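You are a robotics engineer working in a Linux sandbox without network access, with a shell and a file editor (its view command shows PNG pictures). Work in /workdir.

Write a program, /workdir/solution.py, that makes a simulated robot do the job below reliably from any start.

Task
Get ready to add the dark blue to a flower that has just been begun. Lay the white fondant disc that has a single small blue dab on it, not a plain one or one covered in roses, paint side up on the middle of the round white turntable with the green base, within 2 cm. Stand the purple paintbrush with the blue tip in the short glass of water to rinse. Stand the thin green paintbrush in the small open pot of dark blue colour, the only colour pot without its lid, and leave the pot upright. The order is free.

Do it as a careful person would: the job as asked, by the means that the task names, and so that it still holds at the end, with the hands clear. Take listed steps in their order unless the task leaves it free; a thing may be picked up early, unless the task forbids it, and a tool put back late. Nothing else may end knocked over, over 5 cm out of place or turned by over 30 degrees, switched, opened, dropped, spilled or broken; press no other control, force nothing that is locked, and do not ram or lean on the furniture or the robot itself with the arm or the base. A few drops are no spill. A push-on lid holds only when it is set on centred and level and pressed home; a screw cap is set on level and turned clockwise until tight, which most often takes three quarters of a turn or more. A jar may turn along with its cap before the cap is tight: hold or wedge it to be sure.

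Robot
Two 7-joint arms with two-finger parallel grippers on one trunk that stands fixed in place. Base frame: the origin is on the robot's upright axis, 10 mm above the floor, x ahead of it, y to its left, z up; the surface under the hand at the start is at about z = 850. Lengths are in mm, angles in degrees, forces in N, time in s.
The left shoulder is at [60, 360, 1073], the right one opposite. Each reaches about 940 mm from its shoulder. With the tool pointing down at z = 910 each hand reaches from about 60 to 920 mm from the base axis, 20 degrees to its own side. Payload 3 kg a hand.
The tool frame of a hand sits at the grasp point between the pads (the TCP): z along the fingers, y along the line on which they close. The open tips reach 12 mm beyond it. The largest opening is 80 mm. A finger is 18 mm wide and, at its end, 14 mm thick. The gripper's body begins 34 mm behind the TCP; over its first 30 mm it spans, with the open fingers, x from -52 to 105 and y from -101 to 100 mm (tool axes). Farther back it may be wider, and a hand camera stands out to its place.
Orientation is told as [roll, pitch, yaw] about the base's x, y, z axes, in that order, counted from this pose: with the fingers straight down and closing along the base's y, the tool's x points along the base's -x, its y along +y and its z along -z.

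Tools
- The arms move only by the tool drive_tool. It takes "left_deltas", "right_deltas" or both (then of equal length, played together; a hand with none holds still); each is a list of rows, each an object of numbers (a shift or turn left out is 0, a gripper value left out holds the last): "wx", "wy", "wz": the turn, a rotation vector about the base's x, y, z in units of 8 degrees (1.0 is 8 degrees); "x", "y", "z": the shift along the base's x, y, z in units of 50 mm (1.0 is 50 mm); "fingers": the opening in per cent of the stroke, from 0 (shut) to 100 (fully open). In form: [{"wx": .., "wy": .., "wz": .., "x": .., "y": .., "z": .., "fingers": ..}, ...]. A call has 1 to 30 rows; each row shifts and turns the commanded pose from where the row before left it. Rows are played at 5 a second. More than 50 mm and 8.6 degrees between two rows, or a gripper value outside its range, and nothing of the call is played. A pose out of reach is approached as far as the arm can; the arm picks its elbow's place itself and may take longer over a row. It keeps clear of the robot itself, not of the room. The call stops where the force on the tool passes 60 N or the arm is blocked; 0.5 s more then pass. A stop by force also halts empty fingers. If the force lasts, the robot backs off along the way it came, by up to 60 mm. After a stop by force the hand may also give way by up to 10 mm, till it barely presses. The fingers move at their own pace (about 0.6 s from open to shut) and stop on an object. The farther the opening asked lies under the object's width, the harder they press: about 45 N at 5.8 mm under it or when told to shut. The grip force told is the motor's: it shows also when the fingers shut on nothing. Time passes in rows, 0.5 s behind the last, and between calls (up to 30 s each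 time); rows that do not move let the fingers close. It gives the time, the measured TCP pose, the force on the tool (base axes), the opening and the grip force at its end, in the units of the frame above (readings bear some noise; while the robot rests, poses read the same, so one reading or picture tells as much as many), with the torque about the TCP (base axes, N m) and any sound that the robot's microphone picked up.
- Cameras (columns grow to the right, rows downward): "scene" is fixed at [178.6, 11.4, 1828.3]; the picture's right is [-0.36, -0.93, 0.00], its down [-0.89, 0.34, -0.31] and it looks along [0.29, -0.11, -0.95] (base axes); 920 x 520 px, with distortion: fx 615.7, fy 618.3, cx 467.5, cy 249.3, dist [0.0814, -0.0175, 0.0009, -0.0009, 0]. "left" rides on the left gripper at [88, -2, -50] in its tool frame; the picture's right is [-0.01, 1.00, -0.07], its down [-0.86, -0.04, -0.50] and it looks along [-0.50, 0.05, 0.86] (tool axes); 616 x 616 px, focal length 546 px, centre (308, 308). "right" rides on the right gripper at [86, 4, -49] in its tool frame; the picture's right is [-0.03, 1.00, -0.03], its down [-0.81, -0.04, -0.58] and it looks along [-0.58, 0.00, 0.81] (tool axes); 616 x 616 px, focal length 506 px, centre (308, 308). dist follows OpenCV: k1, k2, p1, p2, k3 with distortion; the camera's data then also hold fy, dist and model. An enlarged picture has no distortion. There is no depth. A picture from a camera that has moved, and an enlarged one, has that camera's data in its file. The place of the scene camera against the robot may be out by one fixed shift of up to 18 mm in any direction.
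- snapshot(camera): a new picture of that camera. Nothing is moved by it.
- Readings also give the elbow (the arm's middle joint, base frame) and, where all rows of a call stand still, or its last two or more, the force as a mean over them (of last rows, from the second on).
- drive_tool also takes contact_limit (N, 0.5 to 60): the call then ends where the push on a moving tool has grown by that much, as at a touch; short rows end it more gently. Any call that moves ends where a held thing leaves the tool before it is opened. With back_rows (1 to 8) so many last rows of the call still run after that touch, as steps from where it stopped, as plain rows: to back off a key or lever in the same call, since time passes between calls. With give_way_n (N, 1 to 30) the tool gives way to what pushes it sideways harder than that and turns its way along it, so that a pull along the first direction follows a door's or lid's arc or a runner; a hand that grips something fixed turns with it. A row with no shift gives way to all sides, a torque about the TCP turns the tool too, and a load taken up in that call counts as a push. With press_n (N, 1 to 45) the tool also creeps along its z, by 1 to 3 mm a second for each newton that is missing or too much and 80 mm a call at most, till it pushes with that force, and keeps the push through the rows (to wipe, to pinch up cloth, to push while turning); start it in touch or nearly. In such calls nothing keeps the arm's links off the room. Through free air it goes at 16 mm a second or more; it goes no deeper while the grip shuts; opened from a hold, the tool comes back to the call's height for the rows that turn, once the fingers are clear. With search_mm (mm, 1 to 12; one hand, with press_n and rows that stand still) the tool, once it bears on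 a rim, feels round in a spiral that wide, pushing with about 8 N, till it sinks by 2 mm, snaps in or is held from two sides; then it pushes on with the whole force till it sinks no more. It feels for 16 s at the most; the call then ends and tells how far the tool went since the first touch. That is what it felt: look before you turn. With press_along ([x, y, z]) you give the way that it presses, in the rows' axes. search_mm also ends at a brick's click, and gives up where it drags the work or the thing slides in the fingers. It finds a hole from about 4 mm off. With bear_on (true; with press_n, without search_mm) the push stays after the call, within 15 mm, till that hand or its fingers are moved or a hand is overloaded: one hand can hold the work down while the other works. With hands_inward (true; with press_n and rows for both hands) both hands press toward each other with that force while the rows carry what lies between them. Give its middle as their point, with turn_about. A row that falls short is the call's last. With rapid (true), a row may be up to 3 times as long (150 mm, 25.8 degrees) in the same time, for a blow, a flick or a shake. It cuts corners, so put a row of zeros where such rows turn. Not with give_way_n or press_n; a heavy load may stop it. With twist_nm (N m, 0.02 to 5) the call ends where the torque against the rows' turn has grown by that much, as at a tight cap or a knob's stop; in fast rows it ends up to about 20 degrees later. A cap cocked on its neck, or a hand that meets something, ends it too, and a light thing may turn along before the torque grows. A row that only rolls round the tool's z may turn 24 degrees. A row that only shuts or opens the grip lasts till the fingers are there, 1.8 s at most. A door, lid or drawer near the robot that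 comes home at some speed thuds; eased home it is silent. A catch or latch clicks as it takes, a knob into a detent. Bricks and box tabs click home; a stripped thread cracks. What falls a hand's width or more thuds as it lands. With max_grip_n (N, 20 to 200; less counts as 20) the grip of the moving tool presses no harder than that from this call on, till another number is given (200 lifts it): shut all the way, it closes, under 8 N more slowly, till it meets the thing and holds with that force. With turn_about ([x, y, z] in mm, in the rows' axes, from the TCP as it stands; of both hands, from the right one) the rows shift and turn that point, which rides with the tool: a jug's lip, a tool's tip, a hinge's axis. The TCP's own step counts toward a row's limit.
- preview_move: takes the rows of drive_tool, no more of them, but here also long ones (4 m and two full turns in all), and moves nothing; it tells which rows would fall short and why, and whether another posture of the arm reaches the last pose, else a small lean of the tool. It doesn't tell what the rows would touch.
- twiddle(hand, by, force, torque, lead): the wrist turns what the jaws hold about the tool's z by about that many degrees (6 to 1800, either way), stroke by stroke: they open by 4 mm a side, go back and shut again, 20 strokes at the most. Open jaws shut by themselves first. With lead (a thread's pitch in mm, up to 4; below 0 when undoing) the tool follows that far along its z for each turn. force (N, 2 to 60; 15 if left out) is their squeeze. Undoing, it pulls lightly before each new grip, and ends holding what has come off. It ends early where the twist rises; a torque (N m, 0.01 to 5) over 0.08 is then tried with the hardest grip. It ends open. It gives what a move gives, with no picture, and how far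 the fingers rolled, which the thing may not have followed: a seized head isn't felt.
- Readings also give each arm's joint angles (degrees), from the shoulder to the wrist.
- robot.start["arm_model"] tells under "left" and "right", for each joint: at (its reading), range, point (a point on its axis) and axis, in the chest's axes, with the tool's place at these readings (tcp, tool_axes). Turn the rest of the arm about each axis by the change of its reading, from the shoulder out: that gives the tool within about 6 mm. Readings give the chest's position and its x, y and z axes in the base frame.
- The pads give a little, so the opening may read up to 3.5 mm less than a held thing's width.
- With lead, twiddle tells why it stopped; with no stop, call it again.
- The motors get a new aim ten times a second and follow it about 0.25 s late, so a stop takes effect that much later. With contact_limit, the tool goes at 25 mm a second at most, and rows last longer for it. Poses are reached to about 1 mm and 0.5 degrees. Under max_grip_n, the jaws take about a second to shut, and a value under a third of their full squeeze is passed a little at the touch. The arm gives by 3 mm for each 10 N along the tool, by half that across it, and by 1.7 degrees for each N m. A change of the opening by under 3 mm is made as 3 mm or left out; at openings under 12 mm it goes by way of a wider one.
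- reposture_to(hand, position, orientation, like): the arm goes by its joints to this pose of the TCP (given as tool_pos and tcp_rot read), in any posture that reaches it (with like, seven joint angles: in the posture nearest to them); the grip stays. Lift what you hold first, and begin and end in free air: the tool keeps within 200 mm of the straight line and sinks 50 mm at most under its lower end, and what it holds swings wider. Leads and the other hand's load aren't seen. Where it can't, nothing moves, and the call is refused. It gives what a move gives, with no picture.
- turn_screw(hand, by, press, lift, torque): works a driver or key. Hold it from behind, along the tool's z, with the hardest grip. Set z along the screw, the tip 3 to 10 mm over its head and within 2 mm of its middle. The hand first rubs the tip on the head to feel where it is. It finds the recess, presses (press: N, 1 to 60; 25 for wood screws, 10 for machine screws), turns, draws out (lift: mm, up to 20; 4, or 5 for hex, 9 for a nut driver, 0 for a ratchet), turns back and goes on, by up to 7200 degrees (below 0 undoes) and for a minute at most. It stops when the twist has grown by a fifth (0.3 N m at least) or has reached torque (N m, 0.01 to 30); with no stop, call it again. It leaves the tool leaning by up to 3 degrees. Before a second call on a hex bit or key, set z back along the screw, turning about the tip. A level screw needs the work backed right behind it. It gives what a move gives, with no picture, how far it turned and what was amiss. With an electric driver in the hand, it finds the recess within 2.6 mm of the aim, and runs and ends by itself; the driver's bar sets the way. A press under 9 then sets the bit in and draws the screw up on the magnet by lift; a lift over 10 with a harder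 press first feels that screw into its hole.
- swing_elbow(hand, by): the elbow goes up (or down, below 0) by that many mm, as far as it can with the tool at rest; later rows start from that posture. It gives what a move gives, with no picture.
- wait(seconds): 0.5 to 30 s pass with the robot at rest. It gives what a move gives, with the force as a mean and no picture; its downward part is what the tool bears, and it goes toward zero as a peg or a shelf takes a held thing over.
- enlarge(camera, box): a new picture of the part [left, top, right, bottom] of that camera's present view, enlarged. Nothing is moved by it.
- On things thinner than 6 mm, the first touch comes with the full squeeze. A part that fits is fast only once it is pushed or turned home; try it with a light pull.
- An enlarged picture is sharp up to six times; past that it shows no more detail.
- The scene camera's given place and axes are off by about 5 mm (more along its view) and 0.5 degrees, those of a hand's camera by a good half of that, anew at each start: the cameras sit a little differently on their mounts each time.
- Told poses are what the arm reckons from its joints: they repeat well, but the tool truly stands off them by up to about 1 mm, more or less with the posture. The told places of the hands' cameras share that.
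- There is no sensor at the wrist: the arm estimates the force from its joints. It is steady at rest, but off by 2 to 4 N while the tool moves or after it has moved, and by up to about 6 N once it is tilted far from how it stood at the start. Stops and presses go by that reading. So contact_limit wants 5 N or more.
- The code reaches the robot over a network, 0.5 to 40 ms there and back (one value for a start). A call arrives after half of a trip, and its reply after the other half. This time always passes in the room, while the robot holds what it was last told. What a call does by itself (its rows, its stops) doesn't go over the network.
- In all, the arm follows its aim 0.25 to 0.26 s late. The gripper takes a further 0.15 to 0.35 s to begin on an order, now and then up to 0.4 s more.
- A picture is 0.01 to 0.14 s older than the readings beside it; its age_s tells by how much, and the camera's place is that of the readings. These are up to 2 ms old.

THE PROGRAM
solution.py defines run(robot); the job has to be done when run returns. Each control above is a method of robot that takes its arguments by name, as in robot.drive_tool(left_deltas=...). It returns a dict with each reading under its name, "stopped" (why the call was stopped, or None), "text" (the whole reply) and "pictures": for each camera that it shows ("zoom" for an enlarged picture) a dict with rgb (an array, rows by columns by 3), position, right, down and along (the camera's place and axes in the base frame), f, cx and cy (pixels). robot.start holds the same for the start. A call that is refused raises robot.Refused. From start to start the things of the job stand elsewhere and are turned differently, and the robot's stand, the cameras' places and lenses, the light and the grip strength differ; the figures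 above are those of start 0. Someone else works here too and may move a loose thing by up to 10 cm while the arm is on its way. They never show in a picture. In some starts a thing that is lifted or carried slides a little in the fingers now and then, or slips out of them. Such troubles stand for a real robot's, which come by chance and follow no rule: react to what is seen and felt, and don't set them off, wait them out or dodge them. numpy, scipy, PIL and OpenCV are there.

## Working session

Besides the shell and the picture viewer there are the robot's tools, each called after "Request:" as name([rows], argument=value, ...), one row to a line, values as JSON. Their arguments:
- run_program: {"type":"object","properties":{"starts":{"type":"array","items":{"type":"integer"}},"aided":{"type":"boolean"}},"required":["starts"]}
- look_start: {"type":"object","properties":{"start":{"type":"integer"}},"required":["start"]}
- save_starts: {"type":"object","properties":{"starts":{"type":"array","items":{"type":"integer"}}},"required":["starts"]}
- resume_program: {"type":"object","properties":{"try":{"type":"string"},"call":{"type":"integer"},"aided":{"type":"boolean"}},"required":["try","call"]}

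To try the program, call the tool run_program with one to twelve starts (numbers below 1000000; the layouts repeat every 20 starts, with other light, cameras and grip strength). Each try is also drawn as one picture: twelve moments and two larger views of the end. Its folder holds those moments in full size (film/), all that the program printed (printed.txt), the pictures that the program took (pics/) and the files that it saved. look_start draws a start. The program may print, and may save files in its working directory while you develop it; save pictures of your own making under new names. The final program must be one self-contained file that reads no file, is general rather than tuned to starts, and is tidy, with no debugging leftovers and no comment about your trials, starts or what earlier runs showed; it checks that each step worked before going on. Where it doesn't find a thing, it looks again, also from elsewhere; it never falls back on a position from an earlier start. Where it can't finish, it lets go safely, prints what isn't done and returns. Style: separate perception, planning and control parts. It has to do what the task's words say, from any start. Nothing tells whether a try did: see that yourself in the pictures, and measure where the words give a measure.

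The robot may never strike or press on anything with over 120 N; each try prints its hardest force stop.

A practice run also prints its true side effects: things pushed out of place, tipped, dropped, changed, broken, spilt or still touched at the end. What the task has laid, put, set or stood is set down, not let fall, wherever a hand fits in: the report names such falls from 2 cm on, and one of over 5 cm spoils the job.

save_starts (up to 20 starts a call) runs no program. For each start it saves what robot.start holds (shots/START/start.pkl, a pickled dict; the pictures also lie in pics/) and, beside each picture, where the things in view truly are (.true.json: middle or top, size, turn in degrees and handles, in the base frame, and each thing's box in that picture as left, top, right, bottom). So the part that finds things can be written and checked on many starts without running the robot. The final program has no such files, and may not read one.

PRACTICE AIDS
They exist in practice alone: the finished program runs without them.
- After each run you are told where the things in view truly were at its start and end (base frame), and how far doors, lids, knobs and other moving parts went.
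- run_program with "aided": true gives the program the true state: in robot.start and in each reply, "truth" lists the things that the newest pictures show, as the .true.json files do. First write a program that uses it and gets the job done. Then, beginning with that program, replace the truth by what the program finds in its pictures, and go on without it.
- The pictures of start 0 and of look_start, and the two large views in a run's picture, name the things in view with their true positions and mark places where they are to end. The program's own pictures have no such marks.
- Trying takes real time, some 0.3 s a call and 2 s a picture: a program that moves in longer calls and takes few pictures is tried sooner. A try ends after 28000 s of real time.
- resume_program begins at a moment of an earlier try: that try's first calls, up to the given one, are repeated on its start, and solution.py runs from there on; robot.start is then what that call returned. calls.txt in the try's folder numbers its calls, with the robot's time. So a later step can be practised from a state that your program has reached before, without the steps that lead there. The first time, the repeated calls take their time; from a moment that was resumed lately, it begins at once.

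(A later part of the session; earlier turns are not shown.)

```bash
cd /workdir && cat src/30_find.py src/35_checks.py src/40_arm.py
```

```text
# =============================================================================
# Perception: finding things
# =============================================================================

def colour_strength(tint, hue):
    """How strongly each pixel shows that hue."""
    along = tint[..., 0] * float(cos(hue)) + tint[..., 1] * float(sin(hue))
    aside = tint[..., 1] * float(cos(hue)) - tint[..., 0] * float(sin(hue))
    return along - np.abs(aside)


def best_peaks(score, spacing, least, count):
    rows, columns = np.nonzero((score == ndimage.maximum_filter(score, spacing)) & (score > least))
    order = np.argsort(-score[rows, columns])[:count]
    return list(zip(rows[order], columns[order]))


def correlate(image, kernel):
    return cv2.filter2D(image.astype(np.float32), -1, kernel.astype(np.float32), borderType=cv2.BORDER_CONSTANT)


def ring_candidates(view, kind, table_z, count):
    """Places round which edges run in a circle of this kind's size, at this kind's height."""
    z = table_z + kind.height
    grid = view.footprint(z, 1.25)
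    light, seen = view.sample(blurred(view.light, 0.8), grid.points(z))
    seen = shrunk(seen, 2)
    along_x, along_y = np.gradient(light - blurred(light, 4))
    slope = (along_x + 1j * along_y) * seen
    edges = slope ** 2 / (np.abs(slope) ** 2 + 0.02 ** 2)
    steps = np.arange(-int(kind.radius / grid.cell) - 6, int(kind.radius / grid.cell) + 7) * grid.cell
    spokes = steps[:, None] + 1j * steps
    ring = np.exp(-0.5 * ((np.abs(spokes) - kind.radius) / (0.6 + 0.015 * kind.radius)) ** 2)
    ring /= ring.sum()
    wanted = ring * np.exp(2j * np.angle(spokes))
    score = correlate(edges.real, wanted.real) + correlate(edges.imag, wanted.imag)
    score /= np.maximum(correlate(seen, ring), 0.6)
    return [grid.place(*peak, z) for peak in best_peaks(score, 15, 0.1, count)]


def fit_ring(view, kind, centre, reach=3.0, least_seen=0.55):
    """The kind's circle near a guess.  Its score is the share of it, in view, that shows clearly."""
    step, band = 0.2, 6.0
    radii = np.arange(max(1.0, kind.radius - band - reach), kind.radius + band + reach, step)
    light, seen = view.sample(view.light, ring_points(centre, radii, 480))
    light = light.reshape(120, 4, -1).mean(1)
    seen = ndimage.minimum_filter1d(seen.reshape(120, 4, -1).all(1), 7, axis=1)
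    sigma = max(0.3, 0.8 * view.pixel_size(centre)) / step
    if kind is GLASS:
        response = ndimage.gaussian_filter1d(light - light.mean(), max(sigma, 0.9 / step), axis=1, order=2)
    else:
        response = ndimage.gaussian_filter1d(light, sigma, axis=1, order=1)
        response = response if kind is POT else np.maximum(-response, 0.7 * response)
    usable = seen[:, np.abs(radii - kind.radius) < 1.5].all(1)
    if usable.mean() < least_seen:
        return None
    response = (np.maximum(response, 0) * seen)[usable]
    response /= response.max(1, keepdims=True) + 1e-9
    spokes = heading((np.arange(120)[usable] + 0.375) * 3)[:, :2]

    def trace(circles):
        """Where each spoke meets each circle (shift in x, shift in y, radius)."""
        along = circles[..., :2] @ spokes.T
        aside = (circles[..., :2] ** 2).sum(-1, keepdims=True) - along ** 2
        return along + np.sqrt(np.maximum(circles[..., 2:] ** 2 - aside, 0))

    tolerance = 1.8 if kind.radius > 30 else 1.0
    shifts = np.arange(-reach, reach + 0.1, 0.5)
    circles = np.array(list(itertools.product(shifts, shifts, kind.radius * np.linspace(0.95, 1.05, 9))))
    columns = np.clip(np.rint((trace(circles) - radii[0]) / step).astype(int), 0, len(radii) - 1)
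    votes = ndimage.gaussian_filter1d(response ** 2, 0.4 * tolerance / step, axis=1)
    circle = circles[votes[np.arange(len(spokes)), columns].sum(1).argmax()]
    near = response * (np.abs(radii - trace(circle)[:, None]) < tolerance)
    edge, clear = radii[near.argmax(1)], near.max(1) > 0.9
    circle = optimize.least_squares(lambda c: np.r_[(trace(c) - edge)[clear], 2 * (c[2] - kind.radius)], circle).x
    return Round(kind, centre + [circle[0], circle[1], 0], clear.mean())


def surface(view, centre, radii):
    """The usual tint of a round patch, and how mottled it is."""
    grid = Grid.around(centre, radii[1] + 6, 1.0)
    points = grid.points(centre[2])
    tint, seen = view.sample(view.tint, points)
    light = view.sample(view.light, points)[0]
    inside = shrunk(seen, 3) & (radii[0] <= level_gap(points, centre)) & (level_gap(points, centre) < radii[1])
    if inside.sum() < 50:
        return np.zeros(2), np.inf
    return np.median(tint[inside], 0), np.median(np.abs(blurred(light, 1.5) - blurred(light, 4))[inside])


def clear_rings(view, kind, table_z, count):
    rings = [fit_ring(view, kind, centre) for centre in ring_candidates(view, kind, table_z, count)]
    return [ring for ring in rings if ring and ring.score > 0.6]


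def find_turntables(view, table_z):
    return [ring for ring in clear_rings(view, TURNTABLE, table_z, 3)
            if surface(view, ring.centre, (42, 72))[1] < 0.012]


def find_glasses(view, table_z):
    """Dark rims with bluish water under them."""
    found = []
    for ring in clear_rings(view, GLASS, table_z, 4):
        red, blue = surface(view, ring.centre - 0.45 * GLASS.height * UP, (0, 25))[0]
        if 0.015 < blue - red < 0.25 and ring.score > 0.68:
            found.append(ring)
    return found


def has_single_dab(view, centre):
    """Whether the disc there bears one small blue spot and no other colour."""
    grid = Grid.around(centre, DISC.radius, 0.5)
    points = grid.points(centre[2])
    tint, seen = view.sample(view.tint, points)
    inside = seen & (level_gap(points, centre) < DISC.radius - 3)
    tint = (tint - np.median(tint[inside], 0)) * inside[..., None]
    labels, _ = ndimage.label(colour_strength(tint, BLUE) > 0.2)
    dab = np.bincount(labels.ravel(), minlength=2)[1:].max() * grid.cell ** 2
    coloured = (np.linalg.norm(tint, axis=2) > 0.3).sum() * grid.cell ** 2
    return 25 < dab < 170 and coloured < 1.3 * dab + 15


def find_discs(view, table_z):
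    """Smooth white discs lying at that height, the dabbed one and others."""
    found = []
    for ring in clear_rings(view, DISC, table_z, 8):
        (red, blue), mottle = surface(view, ring.centre, (0, 26))
        if mottle < 0.013 and -0.01 < red - blue < 0.2:
            found.append(ring if has_single_dab(view, ring.centre) else replace(ring, kind=PLAIN_DISC))
    return found


def fit_pot(view, centre):
    """The pot's mouth from the outline of the dark colour, which lies some way down in it."""
    colour_depth, colour_radius, mouth_radius = 13.0, 14.2, 13.1
    grid = Grid.around(centre, 24, 0.4)
    points = grid.points(centre[2])
    light, seen = view.sample(view.light, points)
    off_centre = level_gap(points, centre)
    dark, bright = np.percentile(light[off_centre < 8], 20), np.percentile(light[np.abs(off_centre - 15) < 2], 60)
    labels, _ = ndimage.label(light < (dark + bright) / 2)
    blob = np.zeros(grid.shape, np.uint8)
    pieces = np.argwhere((labels > 0) & np.isin(labels, labels[off_centre < 8]))
    if len(pieces):
        cv2.fillConvexPoly(blob, cv2.convexHull(pieces[:, ::-1].astype(np.int32)), 1)
    if bright - dark < 1.2 or not seen[off_centre < 17].all() or not 150 < blob.sum() * grid.cell ** 2 < 680:
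        return None
    outline = max(cv2.findContours(blob, cv2.RETR_EXTERNAL, cv2.CHAIN_APPROX_NONE)[0], key=len)
    at_mouth = grid.place(outline[:, 0, 1], outline[:, 0, 0], centre[2])
    at_colour = view.on_plane(view.project(at_mouth), centre[2] - colour_depth)
    fit = optimize.least_squares(
        lambda c: np.maximum(level_gap(at_mouth, c) - mouth_radius, level_gap(at_colour, c) - colour_radius),
        (at_mouth.mean(0) + at_colour.mean(0))[:2] / 2, loss="cauchy")
    return Round(POT, at_height(fit.x, centre[2]), np.mean(np.abs(fit.fun) < 1.6))


def find_pots(view, table_z):
    """Near-black spots in a white ring."""
    z = table_z + POT.height
    grid = view.footprint(z, 1.25)
    light, seen = view.sample(view.light, grid.points(z))
    spot = cv2.getStructuringElement(cv2.MORPH_ELLIPSE, (25, 25))
    hollow = blurred(cv2.morphologyEx(light, cv2.MORPH_BLACKHAT, spot) * seen, 4)
    pots = [fit_pot(view, grid.place(*peak, z)) for peak in best_peaks(hollow, 21, 0.8, 4)]
    return [pot for pot in pots if pot and pot.score > 0.7]


def strip(view, image, origin, way, across, along, aside):
    """The image straightened along a line: rows run along it, columns across."""
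    return view.sample(image, origin + along[:, None, None] * way + aside[:, None] * across)


def read_brush(view, kind, middle, way):
    """The brush that lies near a level line, if there is one, with the end that bears the bristles."""
    along, aside = np.arange(-130, 130, 0.5), np.arange(-9, 9.1, 0.5)
    core, flank = np.abs(aside) < 2.6, np.abs(aside) > 5.4
    for _ in range(3):
        across = np.cross(UP, way)
        tint, seen = strip(view, view.tint, middle, way, across, along, aside)
        tint = tint - ndimage.uniform_filter1d(np.median(tint[:, flank], 1, keepdims=True), 15, axis=0)
        colour = np.maximum(colour_strength(tint, kind.hue), 0) * seen
        profile = colour[:, core].mean(1)
        least = max(0.06, 0.45 * np.percentile(profile, 75))
        runs, count = ndimage.label(ndimage.binary_closing(ndimage.median_filter(profile, 5) > least, np.ones(20)))
        if not count:
            return None
        handle = runs == 1 + np.bincount(runs)[1:].argmax()
        ends = along[handle][[0, -1]]
        if np.ptp(ends) < 30:
            return None
        weights = colour[handle] ** 2 + 1e-9
        slope, offset = np.polyfit(along[handle], weights @ aside / weights.sum(1), 1, w=profile[handle] + 1e-3)
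        middle = middle + ends.mean() * way + (offset + slope * ends.mean()) * across
        way = unit(way + slope * across)
    hue = bearing(np.median(tint[handle][:, core], (0, 1)))
    if abs(np.ptp(ends) / kind.handle - 1) > 0.09 or abs(wrap(hue - kind.hue)) > 15:
        return None
    light = strip(view, view.light, middle, way, across, along, aside)[0]
    detail = np.abs(light - ndimage.gaussian_filter1d(light, 3, axis=1))[:, np.abs(aside) < 4].mean(1)
    bristle = ndimage.uniform_filter1d(colour_strength(tint, kind.bristle_hue), 8, axis=0)
    bristle = bristle[:, core].max(1) - np.maximum(bristle[:, flank].max(1), 0)
    signs = []
    for beyond in (ends[0] - along, along - ends[1]):
        ferrule, tuft = (4 < beyond) & (beyond < 22), np.abs(beyond - kind.head + 6) < 5
        if not seen[(0 < beyond) & (beyond < 6)][:, core].all():
            return None
        in_view = seen[tuft][:, core].all()
        signs.append(in_view * (min(bristle[tuft].max(), 0.3) + min(2 * detail[ferrule].mean(), 0.1)))
    if max(signs) < 0.09 or min(signs) < -0.06 or np.ptp(signs) < 0.06:
        return None
    way = way if signs[1] > signs[0] else -way
    return Brush(kind, middle + way * np.ptp(ends) / 2, way, min(1.0, np.ptp(signs) / 0.3))


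def find_brushes(view, kind, table_z):
    """Brushes of that kind lying flat at that height."""
    z = table_z + BRUSH_RADIUS
    grid = view.footprint(z, 1.0)
    tint, seen = view.sample(view.tint, grid.points(z))
    colour = blurred(colour_strength(tint, kind.hue), 1)
    thin = cv2.morphologyEx(colour, cv2.MORPH_TOPHAT, np.ones((15, 15), np.uint8))
    labels, _ = ndimage.label(seen & (thin > 0.12) & (colour > 0.08))
    areas = np.bincount(labels.ravel())[1:]
    found = []
    for label in 1 + np.argsort(-areas)[:min(8, (areas > 120).sum())]:
        points = grid.place(*np.nonzero(labels == label), z)
        spread, ways = np.linalg.eigh(np.cov(points.T))
        if spread[2] > 8 ** 2 and spread[1] < 6 ** 2:
            brush = read_brush(view, kind, points.mean(0), ways[:, 2])
            if brush and not any(brush.same_as(other, 10) for other in found):
                found.append(brush)
    return found


def find(view, kind, table_z):
    """All things of a kind in one view, the clearest first."""
    if isinstance(kind, BrushKind):
        found = find_brushes(view, kind, table_z)
    else:
        finders = {DISC: find_discs, PLAIN_DISC: find_discs, TURNTABLE: find_turntables,
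                   GLASS: find_glasses, POT: find_pots}
        found = [thing for thing in finders[kind](view, table_z) if thing.kind is kind]
    return sorted(found, key=lambda thing: -thing.score)


def find_in_all(views, kind, table_z):
    """All things of a kind in several views, each from its best view; the best attested first."""
    sightings = [(thing.score / np.sqrt(view.pixel_size(thing.centre)), thing)
                 for view in views for thing in find(view, kind, table_z)]
    groups = []
    for weight, thing in sorted(sightings, key=lambda sighting: -sighting[0]):
        group = next((group for group in groups if group.same_as(thing, 8)), None)
        if group:
            group.score += weight
        else:
            groups.append(replace(thing, score=weight))
    return sorted(groups, key=lambda thing: -thing.score)


def relief(views, table_z):
    """Points on whatever rises from the table, and points of bare table, by where views agree."""
    grid = replace(WORK_AREA, cell=2.0)
    heights = np.r_[0, 4, np.arange(8, 90, 3)]
    smooth = [blurred(view.light, 0.9) for view in views]
    agreement = []
    for height in heights:
        points = grid.points(table_z + height)
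        total, squares, count = (np.zeros(grid.shape, np.float32) for _ in range(3))
        for view, image in zip(views, smooth):
            light, seen = view.sample(image, points)
            seen = shrunk(seen, 3)
            detail = light - blurred(light, 2)
            detail *= seen / np.sqrt(blurred(detail ** 2, 3) + 0.008 ** 2)
            total, squares, count = total + detail, squares + detail ** 2, count + seen
        agreement.append(blurred(total ** 2 - squares, 3) / (blurred(count * (count - 1), 3) + 1.5))
    agreement = np.array(agreement)
    best, top = agreement.max(0), heights[agreement.argmax(0)]
    raised = shrunk((best > 0.45) & (best > agreement[:2].max(0) + 0.2), 1)
    bare = (blurred(agreement[0], 5) > 0.35) & ~raised
    sparse = np.zeros(grid.shape, bool)
    sparse[::3, ::3] = True
    tops = grid.place(*np.indices(grid.shape), table_z + ndimage.median_filter(top, 3))
    return tops[raised & sparse], grid.points(table_z)[bare & sparse]


# =============================================================================
# Perception: checks at close range
# =============================================================================

@dataclass
class Trace:
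    """A brush's collar and the breadth of its handle, as they show in the plane where it is expected."""
    collar: np.ndarray
    breadth: float


def trace_handle(view, brush):
    """Measure a brush that lies between the fingers of the view's own hand, or just beyond them."""
    step = 0.1
    along, aside = np.arange(-70, 45, 0.25), np.arange(-16, 16, step)
    across = unit(np.cross(view.tool.axes[:, 2], brush.way))
    tint, seen = strip(view, view.tint, brush.collar, brush.way, across, along, aside)
    seen = seen[:, np.abs(aside) < 7].all(1)
    colour = (tint @ heading(brush.kind.hue)[:2]) * seen[:, None]
    core = ndimage.uniform_filter1d(colour, 50, axis=1)
    flank = ndimage.uniform_filter1d(colour, 20, axis=1)
    ridge = core - (np.roll(flank, 60, 1) + np.roll(flank, -60, 1)) / 2
    column = np.argmax(np.clip(ridge, 0, 0.3).sum(0) * (np.abs(aside) < 9))
    profile = np.clip(ridge[:, column], 0, np.sort(ridge[:, column])[-40])
    drop = np.convolve(profile, np.r_[-np.ones(32), np.ones(32)] / 32, "same")
    row = np.argmax(drop)
    shaft = seen & (np.abs(along - along[row] + 12) < 9)
    if drop[row] < 0.08 or shaft.sum() < 24 or not seen[row:row + 10].all():
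        return None
    slope = ndimage.gaussian_filter1d(colour[shaft].mean(0), 4, order=1)
    edges = []
    for side in (-1, 1):
        weight = np.maximum(-side * slope, 0) * (np.abs(aside - aside[column] - side * 3.5) < 2.2)
        weight = np.maximum(weight - 0.4 * weight.max(), 0) + 1e-12
        edges.append(weight @ aside / weight.sum())
    return Trace(brush.collar + along[row] * brush.way + np.mean(edges) * across, edges[1] - edges[0])


def slipped_brush(eye, grip, brush, before, now):
    """The held brush after sliding through and turning about the grip, from two traces of it.

    All is in the tool frame.  A slide moves the collar across the picture; a turn takes the handle
    towards or away from the camera, which shows in its breadth."""
    def moved(slip):
        swing = turn([0, slip[1], 0])
        return replace(brush, collar=grip + swing @ (brush.collar + slip[0] * brush.way - grip), way=swing @ brush.way)

    def as_traced(point):
        normal = np.cross([0, 1, 0], brush.way)
        scale = (brush.collar - eye) @ normal / ((point - eye) @ normal)
        return (eye + scale * (point - eye) - brush.collar) @ brush.way, scale

    def misses(slip):
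        guess = moved(slip)
        shift = as_traced(guess.collar)[0] - (now.collar - before.collar) @ brush.way
        growth = as_traced(guess.collar - 12 * guess.way)[1] - now.breadth / before.breadth
        return [shift / 0.4, growth / 0.015, slip[0] / 15, slip[1] / 15]

    if np.abs(misses([0, 0])).max() < 2.5:
        return brush
    return moved(optimize.least_squares(misses, [0.0, 0.0]).x)


def find_standing_brush(views, kind, vessel):
    """The brush with its tip on the vessel's bottom and its shaft on the rim that all views agree on."""
    shape = vessel.kind
    steps = np.linspace(-1, 1, 15) * (shape.girth - 1)
    tips = np.array([(x, y, shape.floor - shape.height) for x in steps for y in steps if np.hypot(x, y) < shape.girth])
    rests = ring_points(np.zeros(3), shape.radius - 5, 90)
    ways = unit(tips - rests).reshape(-1, 3)
    tips = vessel.centre + np.tile(tips, (len(rests), 1))
    length = kind.head + kind.handle
    handles = tips[:, None] - ways[:, None] * np.linspace(0.4 * length, length - 4, 12)[:, None]
    shares = []
    for view in views:
        size = int(15 / view.pixel_size(vessel.centre))
        colour = blurred(colour_strength(view.tint, kind.hue), 1)
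        thin = cv2.morphologyEx(colour, cv2.MORPH_TOPHAT, np.ones((size, size), np.uint8))
        shown, seen = view.sample(blurred(np.float32((thin > 0.08) & (colour > 0.06)), 1), handles)
        shares.append((shown * seen).mean(1))
    share = np.min(shares, 0)
    best = share.argmax()
    return Brush(kind, tips[best] - kind.head * ways[best], ways[best], share[best]) if share[best] > 0.6 else None


# =============================================================================
# Planning
# =============================================================================

class Arm:
    """The kinematics of one arm, worked out for many poses at once with the elbow up."""

    FREE_JOINTS = [0, 1, 3, 4, 5, 6]
    LEAST_ELBOW_BEND = 38.0
    LEAST_WRIST_BEND = 12.0

    def __init__(self, model, chest):
        self.at = np.array(model["at"])
        self.limits = np.array(model["range"])
        self.limits[3, 0] = self.LEAST_ELBOW_BEND
        self.limits[5, 0] = self.LEAST_WRIST_BEND
        self.points = chest.to_base(model["point"])
        self.directions = unit(np.array(model["axis"]) @ chest.axes.T)
        self.tool = chest @ Pose(np.array(model["tcp"]), np.array(model["tool_axes"]).T)
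        self.shoulder = self.points[0]
        self.side = np.sign(self.shoulder[1])
        self.wrist_depth = -self.tool.to_local(self.points[5])[2]
        self.shoulder_sense = np.sign(self.directions[0, 2])
        self.roll_sense = -np.sign(self.directions[6] @ self.tool.axes[:, 2])

    def forward(self, joints):
        """Joint points, joint axes, tool origins and tool axes for rows of joint angles."""
        rotation = np.tile(np.eye(3), (len(joints), 1, 1))
        shift = np.zeros((len(joints), 3))
        points, directions = [], []
        for point, direction, angle in zip(self.points, self.directions, (joints - self.at).T):
            points.append(rotation @ point + shift)
            directions.append(rotation @ direction)
            rotation = rotation @ turn(angle[:, None] * direction)
            shift = points[-1] - rotation @ point
        return (np.stack(points, 1), np.stack(directions, 1),
                rotation @ self.tool.origin + shift, rotation @ self.tool.axes)

    def swing(self, origins, axes):
        """The bearing of the wrist from the shoulder."""
        return bearing(origins - self.wrist_depth * axes[..., 2] - self.shoulder)

    def attitude(self, origins, axes):
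        """Lean and yaw, with the yaw counted the way round that the last joint can turn."""
        lean, yaw = lean_and_yaw(axes)
        middle = self.swing(origins, axes) + self.roll_sense * self.limits[6].mean()
        return lean, middle + wrap(yaw - middle)

    def solve(self, poses):
        """For each pose the joint points and the least angle left to a limit (< 0: out of reach)."""
        origins = np.array([pose.origin for pose in poses])
        axes = np.array([pose.axes for pose in poses])
        swing = self.swing(origins, axes)
        joints = np.tile([0.0, 10.0, 0.0, 115.0, 0.0, 60.0, 0.0], (len(poses), 1))
        joints[:, 0] = self.shoulder_sense * swing
        joints[:, 6] = self.roll_sense * (self.attitude(origins, axes)[1] - swing)
        for _ in range(14):
            points, directions, tcp, tool = self.forward(joints)
            miss = np.hstack([(origins - tcp) / 300, np.radians(turn_between(tool, axes))])
            rates = np.concatenate([np.cross(directions, tcp[:, None] - points) / 300, directions], 2)
            rates = rates[:, self.FREE_JOINTS]
            step = np.linalg.solve(rates @ rates.transpose(0, 2, 1) + 0.002 * np.eye(6), rates @ miss[..., None])
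            step = np.degrees(step[..., 0])
            joints[:, self.FREE_JOINTS] += step / np.maximum(1, np.abs(step).max(1, keepdims=True) / 20)
        slack = np.minimum(joints - self.limits[:, 0], self.limits[:, 1] - joints).min(1)
        return points, np.where(np.linalg.norm(miss, axis=1) < 0.004, slack, -90.0)

    def between(self, start, end, fractions):
        """Poses on the way from start to end."""
        (lean0, yaw0), (lean1, yaw1) = (self.attitude(pose.origin, pose.axes) for pose in (start, end))
        return [Pose(start.origin + f * (end.origin - start.origin),
                     tool_axes(lean0 + f * (lean1 - lean0), yaw0 + f * (yaw1 - yaw0))) for f in fractions]

    def turning(self, start, end):
        """How far the tool turns, at most, on the way from start to end."""
        (lean0, yaw0), (lean1, yaw1) = (self.attitude(pose.origin, pose.axes) for pose in (start, end))
        return np.linalg.norm(lean1 - lean0) + abs(yaw1 - yaw0)
```

```bash
cd /workdir && cat src/50_plan.py src/60_control.py
```

```text
@dataclass
class Layout:
    """What is known of the table: the job's things by kind, other things, and unnamed relief."""
    table_z: float = ROUGH_TABLE_Z
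    things: dict = field(default_factory=dict)
    others: list = field(default_factory=list)
    clutter: np.ndarray = field(default_factory=lambda: np.zeros((0, 3)))
    bare: np.ndarray = field(default_factory=lambda: np.zeros((0, 3)))

    def balls(self, without=()):
        things = [thing for kind, thing in self.things.items() if kind not in without] + self.others
        return np.concatenate([np.zeros((0, 4))] + [thing.balls() for thing in things])

    def set_relief(self, raised, bare):
        for thing in self.things.values():
            if isinstance(thing, Round) and thing.kind is not DISC:
                raised = raised[level_gap(raised, thing.centre) > thing.kind.girth + 20]
        self.clutter, self.bare = raised, bare


@dataclass
class Choice:
    """A pose for one hand and what it costs; with it, where the thing concerned will then be."""
    cost: float
    hand: str
    pose: Pose
    outcome: object = None


def cheapest(choices):
    return min((c for c in choices if c and np.isfinite(c.cost)), key=lambda choice: choice.cost, default=None)


def shortfall(room, wanted, least):
    """Nothing with the wanted room, 1 with none, and infinite under the least."""
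    return np.where(room < least, np.inf, np.maximum(1 - room / wanted, 0) ** 2)


def room_between(these, those):
    """The least gap between each set of balls in a stack and one other set."""
    if not these.shape[-2] or not len(those):
        return np.full(these.shape[:-2], np.inf)
    flat = these.reshape(-1, 4)
    gaps = (distance.cdist(flat[:, :3], those[:, :3]) - those[:, 3]).min(1) - flat[:, 3]
    return gaps.reshape(these.shape[:-1]).min(-1)


def room_for_boxes(poses, boxes, balls):
    """For each pose, the least gap between boxes in its frame and a set of balls."""
    boxes = np.array(boxes, float)
    middles, halves = boxes.mean(2)[:, None], np.ptp(boxes, axis=2)[:, None] / 2
    bounds = boxes[..., 0].min(0) - 45, boxes[..., 1].max(0) + 45
    room = []
    for pose in poses:
        local = pose.to_local(balls[:, :3])
        near = ((local + balls[:, 3:] > bounds[0]) & (local - balls[:, 3:] < bounds[1])).all(1)
        beyond = np.abs(local[near] - middles) - halves
        gaps = np.linalg.norm(np.maximum(beyond, 0), axis=2) + np.minimum(beyond.max(2), 0) - balls[near, 3]
        room.append(gaps.min(initial=45.0))
    return np.array(room)


def grasp_pose(point, support_z, yaw, pitch):
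    """Fingertips on the support round a point.  Pitch leans the hand so that its camera's side rises."""
    ahead = -heading(yaw)
    axes = axes_from(ahead * cos(pitch) + UP * sin(pitch), ahead * sin(pitch) - UP * cos(pitch))
    corner = np.clip(-pitch / 30, -1, 1) * (FINGER_HALF_WIDTH - 2)
    pad = axes @ [corner, 0, FINGER_REACH - 2]
    return Pose(at_height(point - pad, support_z + FINGER_REACH * cos(pitch) + FINGER_HALF_WIDTH * abs(sin(pitch))), axes)


def camera_pose(target, reach, yaw, slant):
    along = heading(yaw) * sin(slant) - UP * cos(slant)
    return Pose(target - reach * along, axes_from(heading(yaw + 90), along))


def standing_brush(kind, vessel, towards, lean, off_centre, over_floor=0.0):
    """A brush in a vessel, leaning towards a bearing and passing the mouth that far off its centre."""
    way = -(UP * cos(lean) + heading(towards) * sin(lean))
    depth = vessel.kind.height - vessel.kind.floor - over_floor
    tip = vessel.centre + off_centre * heading(towards) + way * depth / cos(lean)
    return Brush(kind, tip - kind.head * way, way)


class Planner:
    """Chooses poses and ways by reach and by the room they leave."""

    BRUSH_OPENING = 22.0
    STANCE = {POT: (20.0, 1.5), GLASS: (25.0, 14.0)}    # lean, and distance off centre at the mouth
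    RESTING_LEAN = 36.0
    HOVER = 55.0
    SURVEY = ((520, 230, 470, 0, 16), (560, 130, 440, -85, 30), (620, 170, 430, -160, 8), (520, -40, 450, -40, 14))

    def __init__(self, arms, mounts, upper_sight, layout):
        self.arms, self.mounts, self.upper_sight, self.layout = arms, mounts, upper_sight, layout

    # ---- fixed poses

    def rest(self, hand):
        return Pose(self.arms[hand].shoulder + [240, 0, 160], TOOL_DOWN)

    def survey(self, hand, variant=0):
        """High views of the hand's half of the table and of the middle, from several sides."""
        side = self.arms[hand].side
        shift = 70 * heading(120.0 * variant) if variant else np.zeros(3)
        poses = [camera_pose(np.array([x, side * y, self.layout.table_z]) + shift, reach, side * yaw, slant)
                 @ self.mounts[hand].inverse() for x, y, reach, yaw, slant in self.SURVEY]
        return [pose for pose, slack in zip(poses, self.arms[hand].solve(poses)[1]) if slack > 0]

    # ---- costs

    def robot_balls(self, hand):
        """The other arm at rest, and both arms' columns."""
        other = HANDS[1 - HANDS.index(hand)]
        spots = [(0, -60, -60), (0, 60, -60), (0, 0, -30), (90, 0, -70), (0, 0, -150), (0, 0, -240),
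                 (90, -70, -210), (90, 70, -210), (220, 0, -210)]
        columns = [arm.shoulder - drop * UP for arm in self.arms.values() for drop in (0, 110, 220)]
        return np.concatenate([as_balls(self.rest(other).to_base(spots), 85), as_balls(np.array(columns), 95)])

    def rooms(self, hand, poses, opening, held=None, without=()):
        """Per pose: slack in the joints, and room at the fingers, the body, the wrist and the held thing."""
        joints, slack = self.arms[hand].solve(poses)
        balls = np.concatenate([self.layout.balls(without), self.robot_balls(hand)])
        wrists = []
        for pose, points in zip(poses, joints):
            back = pose.to_base([(0, 0, -180), (0, 0, -245)])
            hinge = 70 * unit(np.cross(pose.axes[:, 2], points[5] - back[0]))
            forearm = points[5] + 0.3 * (points[3] - points[5])
            wrists.append(as_balls(np.vstack([back, points[5] + hinge, points[5] - hinge, forearm]), (52, 52, 62, 62, 70)))
        wrists = np.array(wrists)
        corners = np.concatenate([box_corners(box) for box in HAND_BODY])
        lowest = np.array([pose.to_base(corners)[:, 2].min() for pose in poses])
        outermost = np.maximum(np.abs(wrists[..., 1]) - WORK_AREA.y[1], wrists[..., 0] - WORK_AREA.x[1]) + wrists[..., 3]
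        loads = np.array([held.carried(pose).balls() if held else np.zeros((0, 4)) for pose in poses])
        return {"slack": slack,
                "fingers": room_for_boxes(poses, finger_boxes(opening), balls),
                "body": np.minimum(room_for_boxes(poses, HAND_BODY, balls), lowest - self.layout.table_z),
                "wrist": np.minimum(room_between(wrists, balls), -outermost.max(1)),
                "load": room_between(loads, balls)}

    def costs(self, hand, poses, opening, held=None, without=()):
        room = self.rooms(hand, poses, opening, held, without)
        unnamed = room_for_boxes(poses, list(HAND_BODY) + finger_boxes(opening), as_balls(self.layout.clutter, 0))
        return (2 * shortfall(room["slack"], 25, 2) + 6 * shortfall(room["fingers"], 14, 1.5)
                + 6 * shortfall(room["body"], 20, 4) + 4 * shortfall(room["wrist"], 40, 0)
                + 6 * shortfall(room["load"], 25, 8) + 5 * shortfall(np.maximum(unnamed, -5), 10, -np.inf))

    def standing_costs(self, hand, poses, opening, without):
        """The costs of poses that are reached from straight above."""
        stages = [pose.shifted(rise * UP) for rise in (0, 20, self.HOVER, 110) for pose in poses]
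        return self.costs(hand, stages, opening, without=without).reshape(4, -1).max(0)

    def turn_costs(self, hand, start, poses):
        arm = self.arms[hand]
        yaws = arm.attitude(np.array([pose.origin for pose in poses]), np.array([pose.axes for pose in poses]))[1]
        return np.abs(yaws - arm.attitude(start.origin, start.axes)[1]) / 400

    # ---- looking

    def look(self, hand, start, target, opening, held=None, unlike=()):
        """A close view of a point, past what the hand holds and from another side than earlier views."""
        poses, costs = [], []
        tall = self.layout.balls()
        tall = tall[(tall[:, 2] > target[2] + 10) & (level_gap(tall, target) > 45)]
        for yaw, slant, reach in itertools.product(range(0, 360, 20), (14, 24, 34), (270, 340)):
            camera = camera_pose(target, reach, yaw, slant)
            if held:
                camera.axes = camera.axes @ turn([0, 13, 0] if isinstance(held, Brush) else [-11, 0, 0])
            sight = as_balls(np.linspace(target, camera.origin, 14), 25)
            likeness = sum(np.exp(-np.linalg.norm(camera.origin - eye) / 80) for eye in unlike)
            poses.append(camera @ self.mounts[hand].inverse())
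            costs.append(slant / 100 + reach / 250 + 2 * likeness + 0.5 * (room_between(sight, tall) < 0))
        costs = costs + self.costs(hand, poses, opening, held) + self.turn_costs(hand, start, poses)
        return cheapest(Choice(cost, hand, pose) for cost, pose in zip(costs, poses))

    # ---- ways

    def way(self, hand, start, end, opening, held=None):
        """Up, across and down: the lowest way that is clear, and that takes no load over a vessel."""
        arm = self.arms[hand]
        vessels = [thing for kind, thing in self.layout.things.items() if held and kind in (GLASS, POT)]
        sideways = np.cross(UP, heading(bearing(end.origin - start.origin)))
        options = []
        for height, detour in itertools.product((115, 160, 210, 260) if held else (180, 230, 290), (0, 90, -90, 160, -160)):
            top = [Pose(at_height(pose.origin, max(pose.origin[2], self.layout.table_z + height)), pose.axes)
                   for pose in (start, end)]
            if detour:
                top.insert(1, arm.between(*top, [0.5])[0].shifted(detour * sideways))
            poses = [pose for a, b in zip(top, top[1:]) for pose in arm.between(a, b, np.linspace(0, 1, 16))]
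            room = {part: gaps.min() for part, gaps in self.rooms(hand, poses, opening, held).items()}
            cost = 10 * (room.pop("slack") < 0) + 10 * shortfall(min(room.values()), 18, -np.inf)
            for vessel in vessels:
                gaps = level_gap([held.carried(pose).centre for pose in poses], vessel.centre)
                cost += gaps.min() < min(vessel.kind.girth + 45, gaps[0] - 5, gaps[-1] - 5)
            options.append((cost + 0.02 * len(options), top + [end]))
            if cost < 0.02:
                break
        return min(options, key=lambda option: option[0])[1]

    # ---- taking

    def opening_for(self, kind):
        return FULL_OPENING if kind is DISC else self.BRUSH_OPENING

    def grasps(self, thing):
        """All ways to take the thing where it lies, the cheapest first."""
        choices = []
        for hand in HANDS:
            poses, costs = [], []
            if isinstance(thing, Round):
                for yaw, pitch in itertools.product(range(0, 360, 6), (0, -12, 15)):
                    poses.append(grasp_pose(thing.centre, thing.foot_z, yaw, pitch))
                    costs.append(abs(pitch) / 10)
            else:
                for from_tip, pitch in itertools.product(range(74, 130, 6), (5, 15, 22, 30, 36)):
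                    pose = grasp_pose(thing.point(from_tip), thing.foot_z, bearing(-thing.way), pitch)
                    seen = (pose @ self.mounts[hand]).to_local([thing.collar, thing.tip])
                    collar_room, tip_room = self.upper_sight[hand] + np.degrees(np.arctan2(seen[:, 1], seen[:, 2]))
                    poses.append(pose)
                    costs.append(abs(pitch - 30) / 40 + abs(from_tip - 92) / 60
                                 + shortfall(collar_room, 8, 3) + np.clip(-tip_room / 20, 0, 0.3))
            costs = costs + self.standing_costs(hand, poses, self.opening_for(thing.kind), (thing.kind,))
            choices += [Choice(cost, hand, pose) for cost, pose in zip(costs, poses) if np.isfinite(cost)]
        return sorted(choices, key=lambda choice: choice.cost)

    def grasp_for(self, thing, putting):
        """The cheapest grasp counted together with the putting (delivery or set_aside) that follows it."""
        best = None
        grasps = self.grasps(thing)
        for hand in HANDS:
            tried = []
            for grasp in (grasp for grasp in grasps if grasp.hand == hand):
                held = thing.carried(grasp.pose.inverse())
                if best and grasp.cost + 0.2 > best.cost:
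                    break
                if any(np.allclose(held.centre, centre, atol=0.1) for centre in tried):
                    continue
                tried.append(held.centre)
                put = putting(hand, grasp.pose, held)
                if put:
                    best = cheapest([best, Choice(grasp.cost + put.cost, hand, grasp.pose, put.outcome)])
        return best

    # ---- putting

    def laid(self, grasp, held, spot, support_z, step):
        """Poses that lay the held thing on a spot as it lay when taken, but for a turn about the upright."""
        lying = held.carried(grasp)
        centre = at_height(spot, lying.centre[2] - lying.foot_z + support_z)
        turned = [turn(UP * angle) @ grasp.axes for angle in range(0, 360, step)]
        return [Pose(centre - axes @ held.centre, axes) for axes in turned]

    def delivery(self, hand, grasp, held):
        """The pose in which to let go of the held thing at its destination."""
        place = self.layout.things[DESTINATION[held.kind]]
        if isinstance(held, Brush):
            return self.insertion(hand, grasp, held, place)
        poses = self.laid(grasp, held, place.centre, place.centre[2], 15)
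        costs = self.standing_costs(hand, poses, FULL_OPENING, (DISC, TURNTABLE)) + self.turn_costs(hand, grasp, poses)
        return cheapest(Choice(cost, hand, pose, held.carried(pose)) for cost, pose in zip(costs, poses))

    def inserted(self, held, vessel, towards):
        """The poses with the held brush's tip over the vessel's mouth, and down on its bottom."""
        lean, off_centre = self.STANCE[vessel.kind]
        brush = standing_brush(held.kind, vessel, towards, lean, off_centre, over_floor=1.5)
        wanted = axes_from(brush.way, heading(towards) * cos(lean) - UP * sin(lean))
        axes = wanted @ axes_from(held.way, unit(np.cross(held.way, [0, 1, 0]))).T
        down = Pose(brush.tip - axes @ held.tip, axes)
        return down.shifted(-brush.way * (vessel.centre[2] + 12 - brush.tip[2]) / cos(lean)), down

    def insertion(self, hand, grasp, held, vessel):
        bearings = range(0, 360, 20)
        over, down = zip(*(self.inserted(held, vessel, towards) for towards in bearings))
        stages = list(down) + list(over) + [pose.backed(self.HOVER) for pose in down]
        costs = self.costs(hand, stages, self.BRUSH_OPENING, without=(held.kind,)).reshape(3, -1).max(0)
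        resting = [standing_brush(held.kind, vessel, towards, self.RESTING_LEAN, vessel.kind.radius - 5) for towards in bearings]
        costs += self.turn_costs(hand, grasp, down) + 3 * shortfall(room_between(
            np.array([brush.balls()[6:] for brush in resting]), self.layout.balls((held.kind, vessel.kind))), 40, 0)
        for kind, thing in self.layout.things.items():
            if kind not in (held.kind, vessel.kind, DISC, TURNTABLE):
                costs += 1.5 * shortfall(level_gap([brush.point(brush.length) for brush in resting], thing.centre), 220, 0)
        return cheapest(Choice(cost, hand, pose, brush) for cost, pose, brush in zip(costs, down, resting))

    def set_aside(self, hand, grasp, held):
        """A pose in which to lay the held thing on bare table, roomy and in easy reach of both arms."""
        layout = self.layout
        spots = Grid((380, 660), (-240, 240), 20).points(layout.table_z).reshape(-1, 3)
        crowd = np.concatenate([layout.balls((held.kind,))[:, :3], layout.clutter, [[0, 0, 0]]])
        room = distance.cdist(spots[:, :2], crowd[:, :2]).min(1)
        bareness = (distance.cdist(spots, layout.bare) < 60).sum(1)
        spot_costs = 4 * shortfall(room, 160, 45) + level_gap(spots, (470, 0)) / 200 + shortfall(bareness, 150, 20)
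        choices = []
        for index in np.argsort(spot_costs)[:12:3]:
            poses = self.laid(grasp, held, spots[index], layout.table_z, 30)
            lying = [held.carried(pose) for pose in poses]
            gaps = room_between(np.array([thing.balls() for thing in lying]) * [1, 1, 0, 1], as_balls(crowd * [1, 1, 0], 0))
            costs = (spot_costs[index] + 3 * shortfall(gaps, 80, 8) + self.turn_costs(hand, grasp, poses)
                     + self.standing_costs(hand, poses, self.opening_for(held.kind), (held.kind,)))
            choices += [Choice(cost, hand, pose, thing) for cost, pose, thing in zip(costs, poses, lying)]
        return cheapest(choices)

    def brush_order(self, kinds):
        """The order in which the first brush, once it stands, hinders the second least."""
        def cost(order):
            layout = replace(self.layout, things=dict(self.layout.things))
            planner, total = Planner(self.arms, self.mounts, self.upper_sight, layout), 0.0
            for kind in order:
                known = kind in layout.things and DESTINATION[kind] in layout.things
                choice = known and planner.grasp_for(layout.things[kind], planner.delivery)
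                total += choice.cost if choice else 20.0
                if choice:
                    layout.things[kind] = choice.outcome
            return total

        return list(min(itertools.permutations(kinds), key=cost)) if len(kinds) > 1 else list(kinds)


# =============================================================================
# Control
# =============================================================================

class Trouble(Exception):
    """A step did not work out."""


class NotFound(Trouble):
    """A thing was looked for everywhere in vain."""


class Rig:
    """The robot's moves, grips and pictures, in terms of poses."""

    ROWS_PER_SECOND = 5
    TOUCH_FORCE = 6.0
    GUARD_FORCE = 9.0
    SOFT_GRIP = 5.0          # holds fondant without denting it
    FONDANT_STIFFNESS = 2.0  # newtons for each millimetre of squeeze

    def __init__(self, robot):
        self.robot = robot
        self.reading = robot.start
        self.calibration = Calibration()

    def pose(self, hand):
        attitude = Rotation.from_euler("xyz", self.reading[hand + "_tcp_rot"], degrees=True).as_matrix()
        return Pose(np.array(self.reading[hand + "_tool_pos"], float), attitude @ TOOL_DOWN)

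    def opening(self, hand):
        return self.reading[hand + "_gripper_width"]

    def grip_force(self, hand):
        return self.reading[hand + "_finger_force"]

    def view(self, camera, picture=None):
        picture = picture or self.robot.snapshot(camera=camera)["pictures"][camera]
        hand = (self.pose(camera), self.opening(camera)) if camera in HANDS else ()
        return self.calibration.apply(View(camera, picture, *hand))

    def drive(self, hand, rows, **options):
        """Play the rows; tell why they stopped early, if they did."""
        for first in range(0, len(rows), 30):
            try:
                self.reading = self.robot.drive_tool(**{hand + "_deltas": rows[first:first + 30]}, **options)
            except self.robot.Refused as refusal:
                raise Trouble(f"a move was refused: {refusal}") from refusal
            if self.reading["stopped"]:
                return self.reading["stopped"]
        return None

    @staticmethod
    def rows_through(poses):
        steps = [np.r_[(b.origin - a.origin) / 50, turn_between(a.axes, b.axes) / 8] for a, b in zip(poses, poses[1:])]
        return [dict(zip(("x", "y", "z", "wx", "wy", "wz"), step.tolist())) for step in steps]

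    def move(self, hand, arm, way, speed, guarded=False):
        """Go through the poses, easing in and out of each leg, and check the arrival."""
        poses = [self.pose(hand)]
        for end in way:
            length, turning = np.linalg.norm(end.origin - poses[-1].origin), arm.turning(poses[-1], end)
            if length > 0.2 or turning > 0.3:
                count = int(max(length * self.ROWS_PER_SECOND / speed, turning / min(8.0, 2 + speed / 30))) + 1
                paces = np.r_[0.5, np.ones(count - 1), 0.5]
                poses += arm.between(poses[-1], end, np.cumsum(paces) / count)
        options = {"contact_limit": self.GUARD_FORCE} if guarded else {}
        stopped = self.drive(hand, self.rows_through(poses) + [{}], **options)
        now = self.pose(hand)
        if np.linalg.norm(now.origin - way[-1].origin) > 3.5 or np.linalg.norm(turn_between(now.axes, way[-1].axes)) > 2.5:
            raise Trouble(stopped or f"the {hand} hand fell short of its pose")

    def touch_down(self, hand, z):
        """Creep down until the fingers touch, which has to be at about that height of the tool."""
        pace = 0.6
        for _ in range(3):
            count = max(1, int((self.pose(hand).origin[2] - z + 6) / pace))
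            touched = self.drive(hand, [{"z": -pace / 50}] * count, contact_limit=self.TOUCH_FORCE)
            over = self.pose(hand).origin[2] - z
            if over < -4.5 and not touched:
                raise Trouble("the fingers met nothing where a surface was expected")
            if over < 2.5:
                return
        raise Trouble("the fingers met something on the way down")

    def nudge_up(self, hand, by):
        self.drive(hand, [{"z": by / 50}])

    def set_opening(self, hand, opening):
        self.drive(hand, [{"fingers": float(np.clip(100 * opening / FULL_OPENING, 0, 100))}] + [{}] * 3)

    def grip_firmly(self, hand):
        self.set_opening(hand, 0)

    def grip_softly(self, hand, width):
        """Close by feel on something soft.  The jaws make no step under 3 mm, so each try starts wider."""
        opening = width - 2.2
        for _ in range(4):
            self.set_opening(hand, opening + 4.5)
            self.set_opening(hand, opening)
            missing = self.SOFT_GRIP - self.grip_force(hand)
            if missing < 1.6:
                return
            opening -= missing / self.FONDANT_STIFFNESS
```

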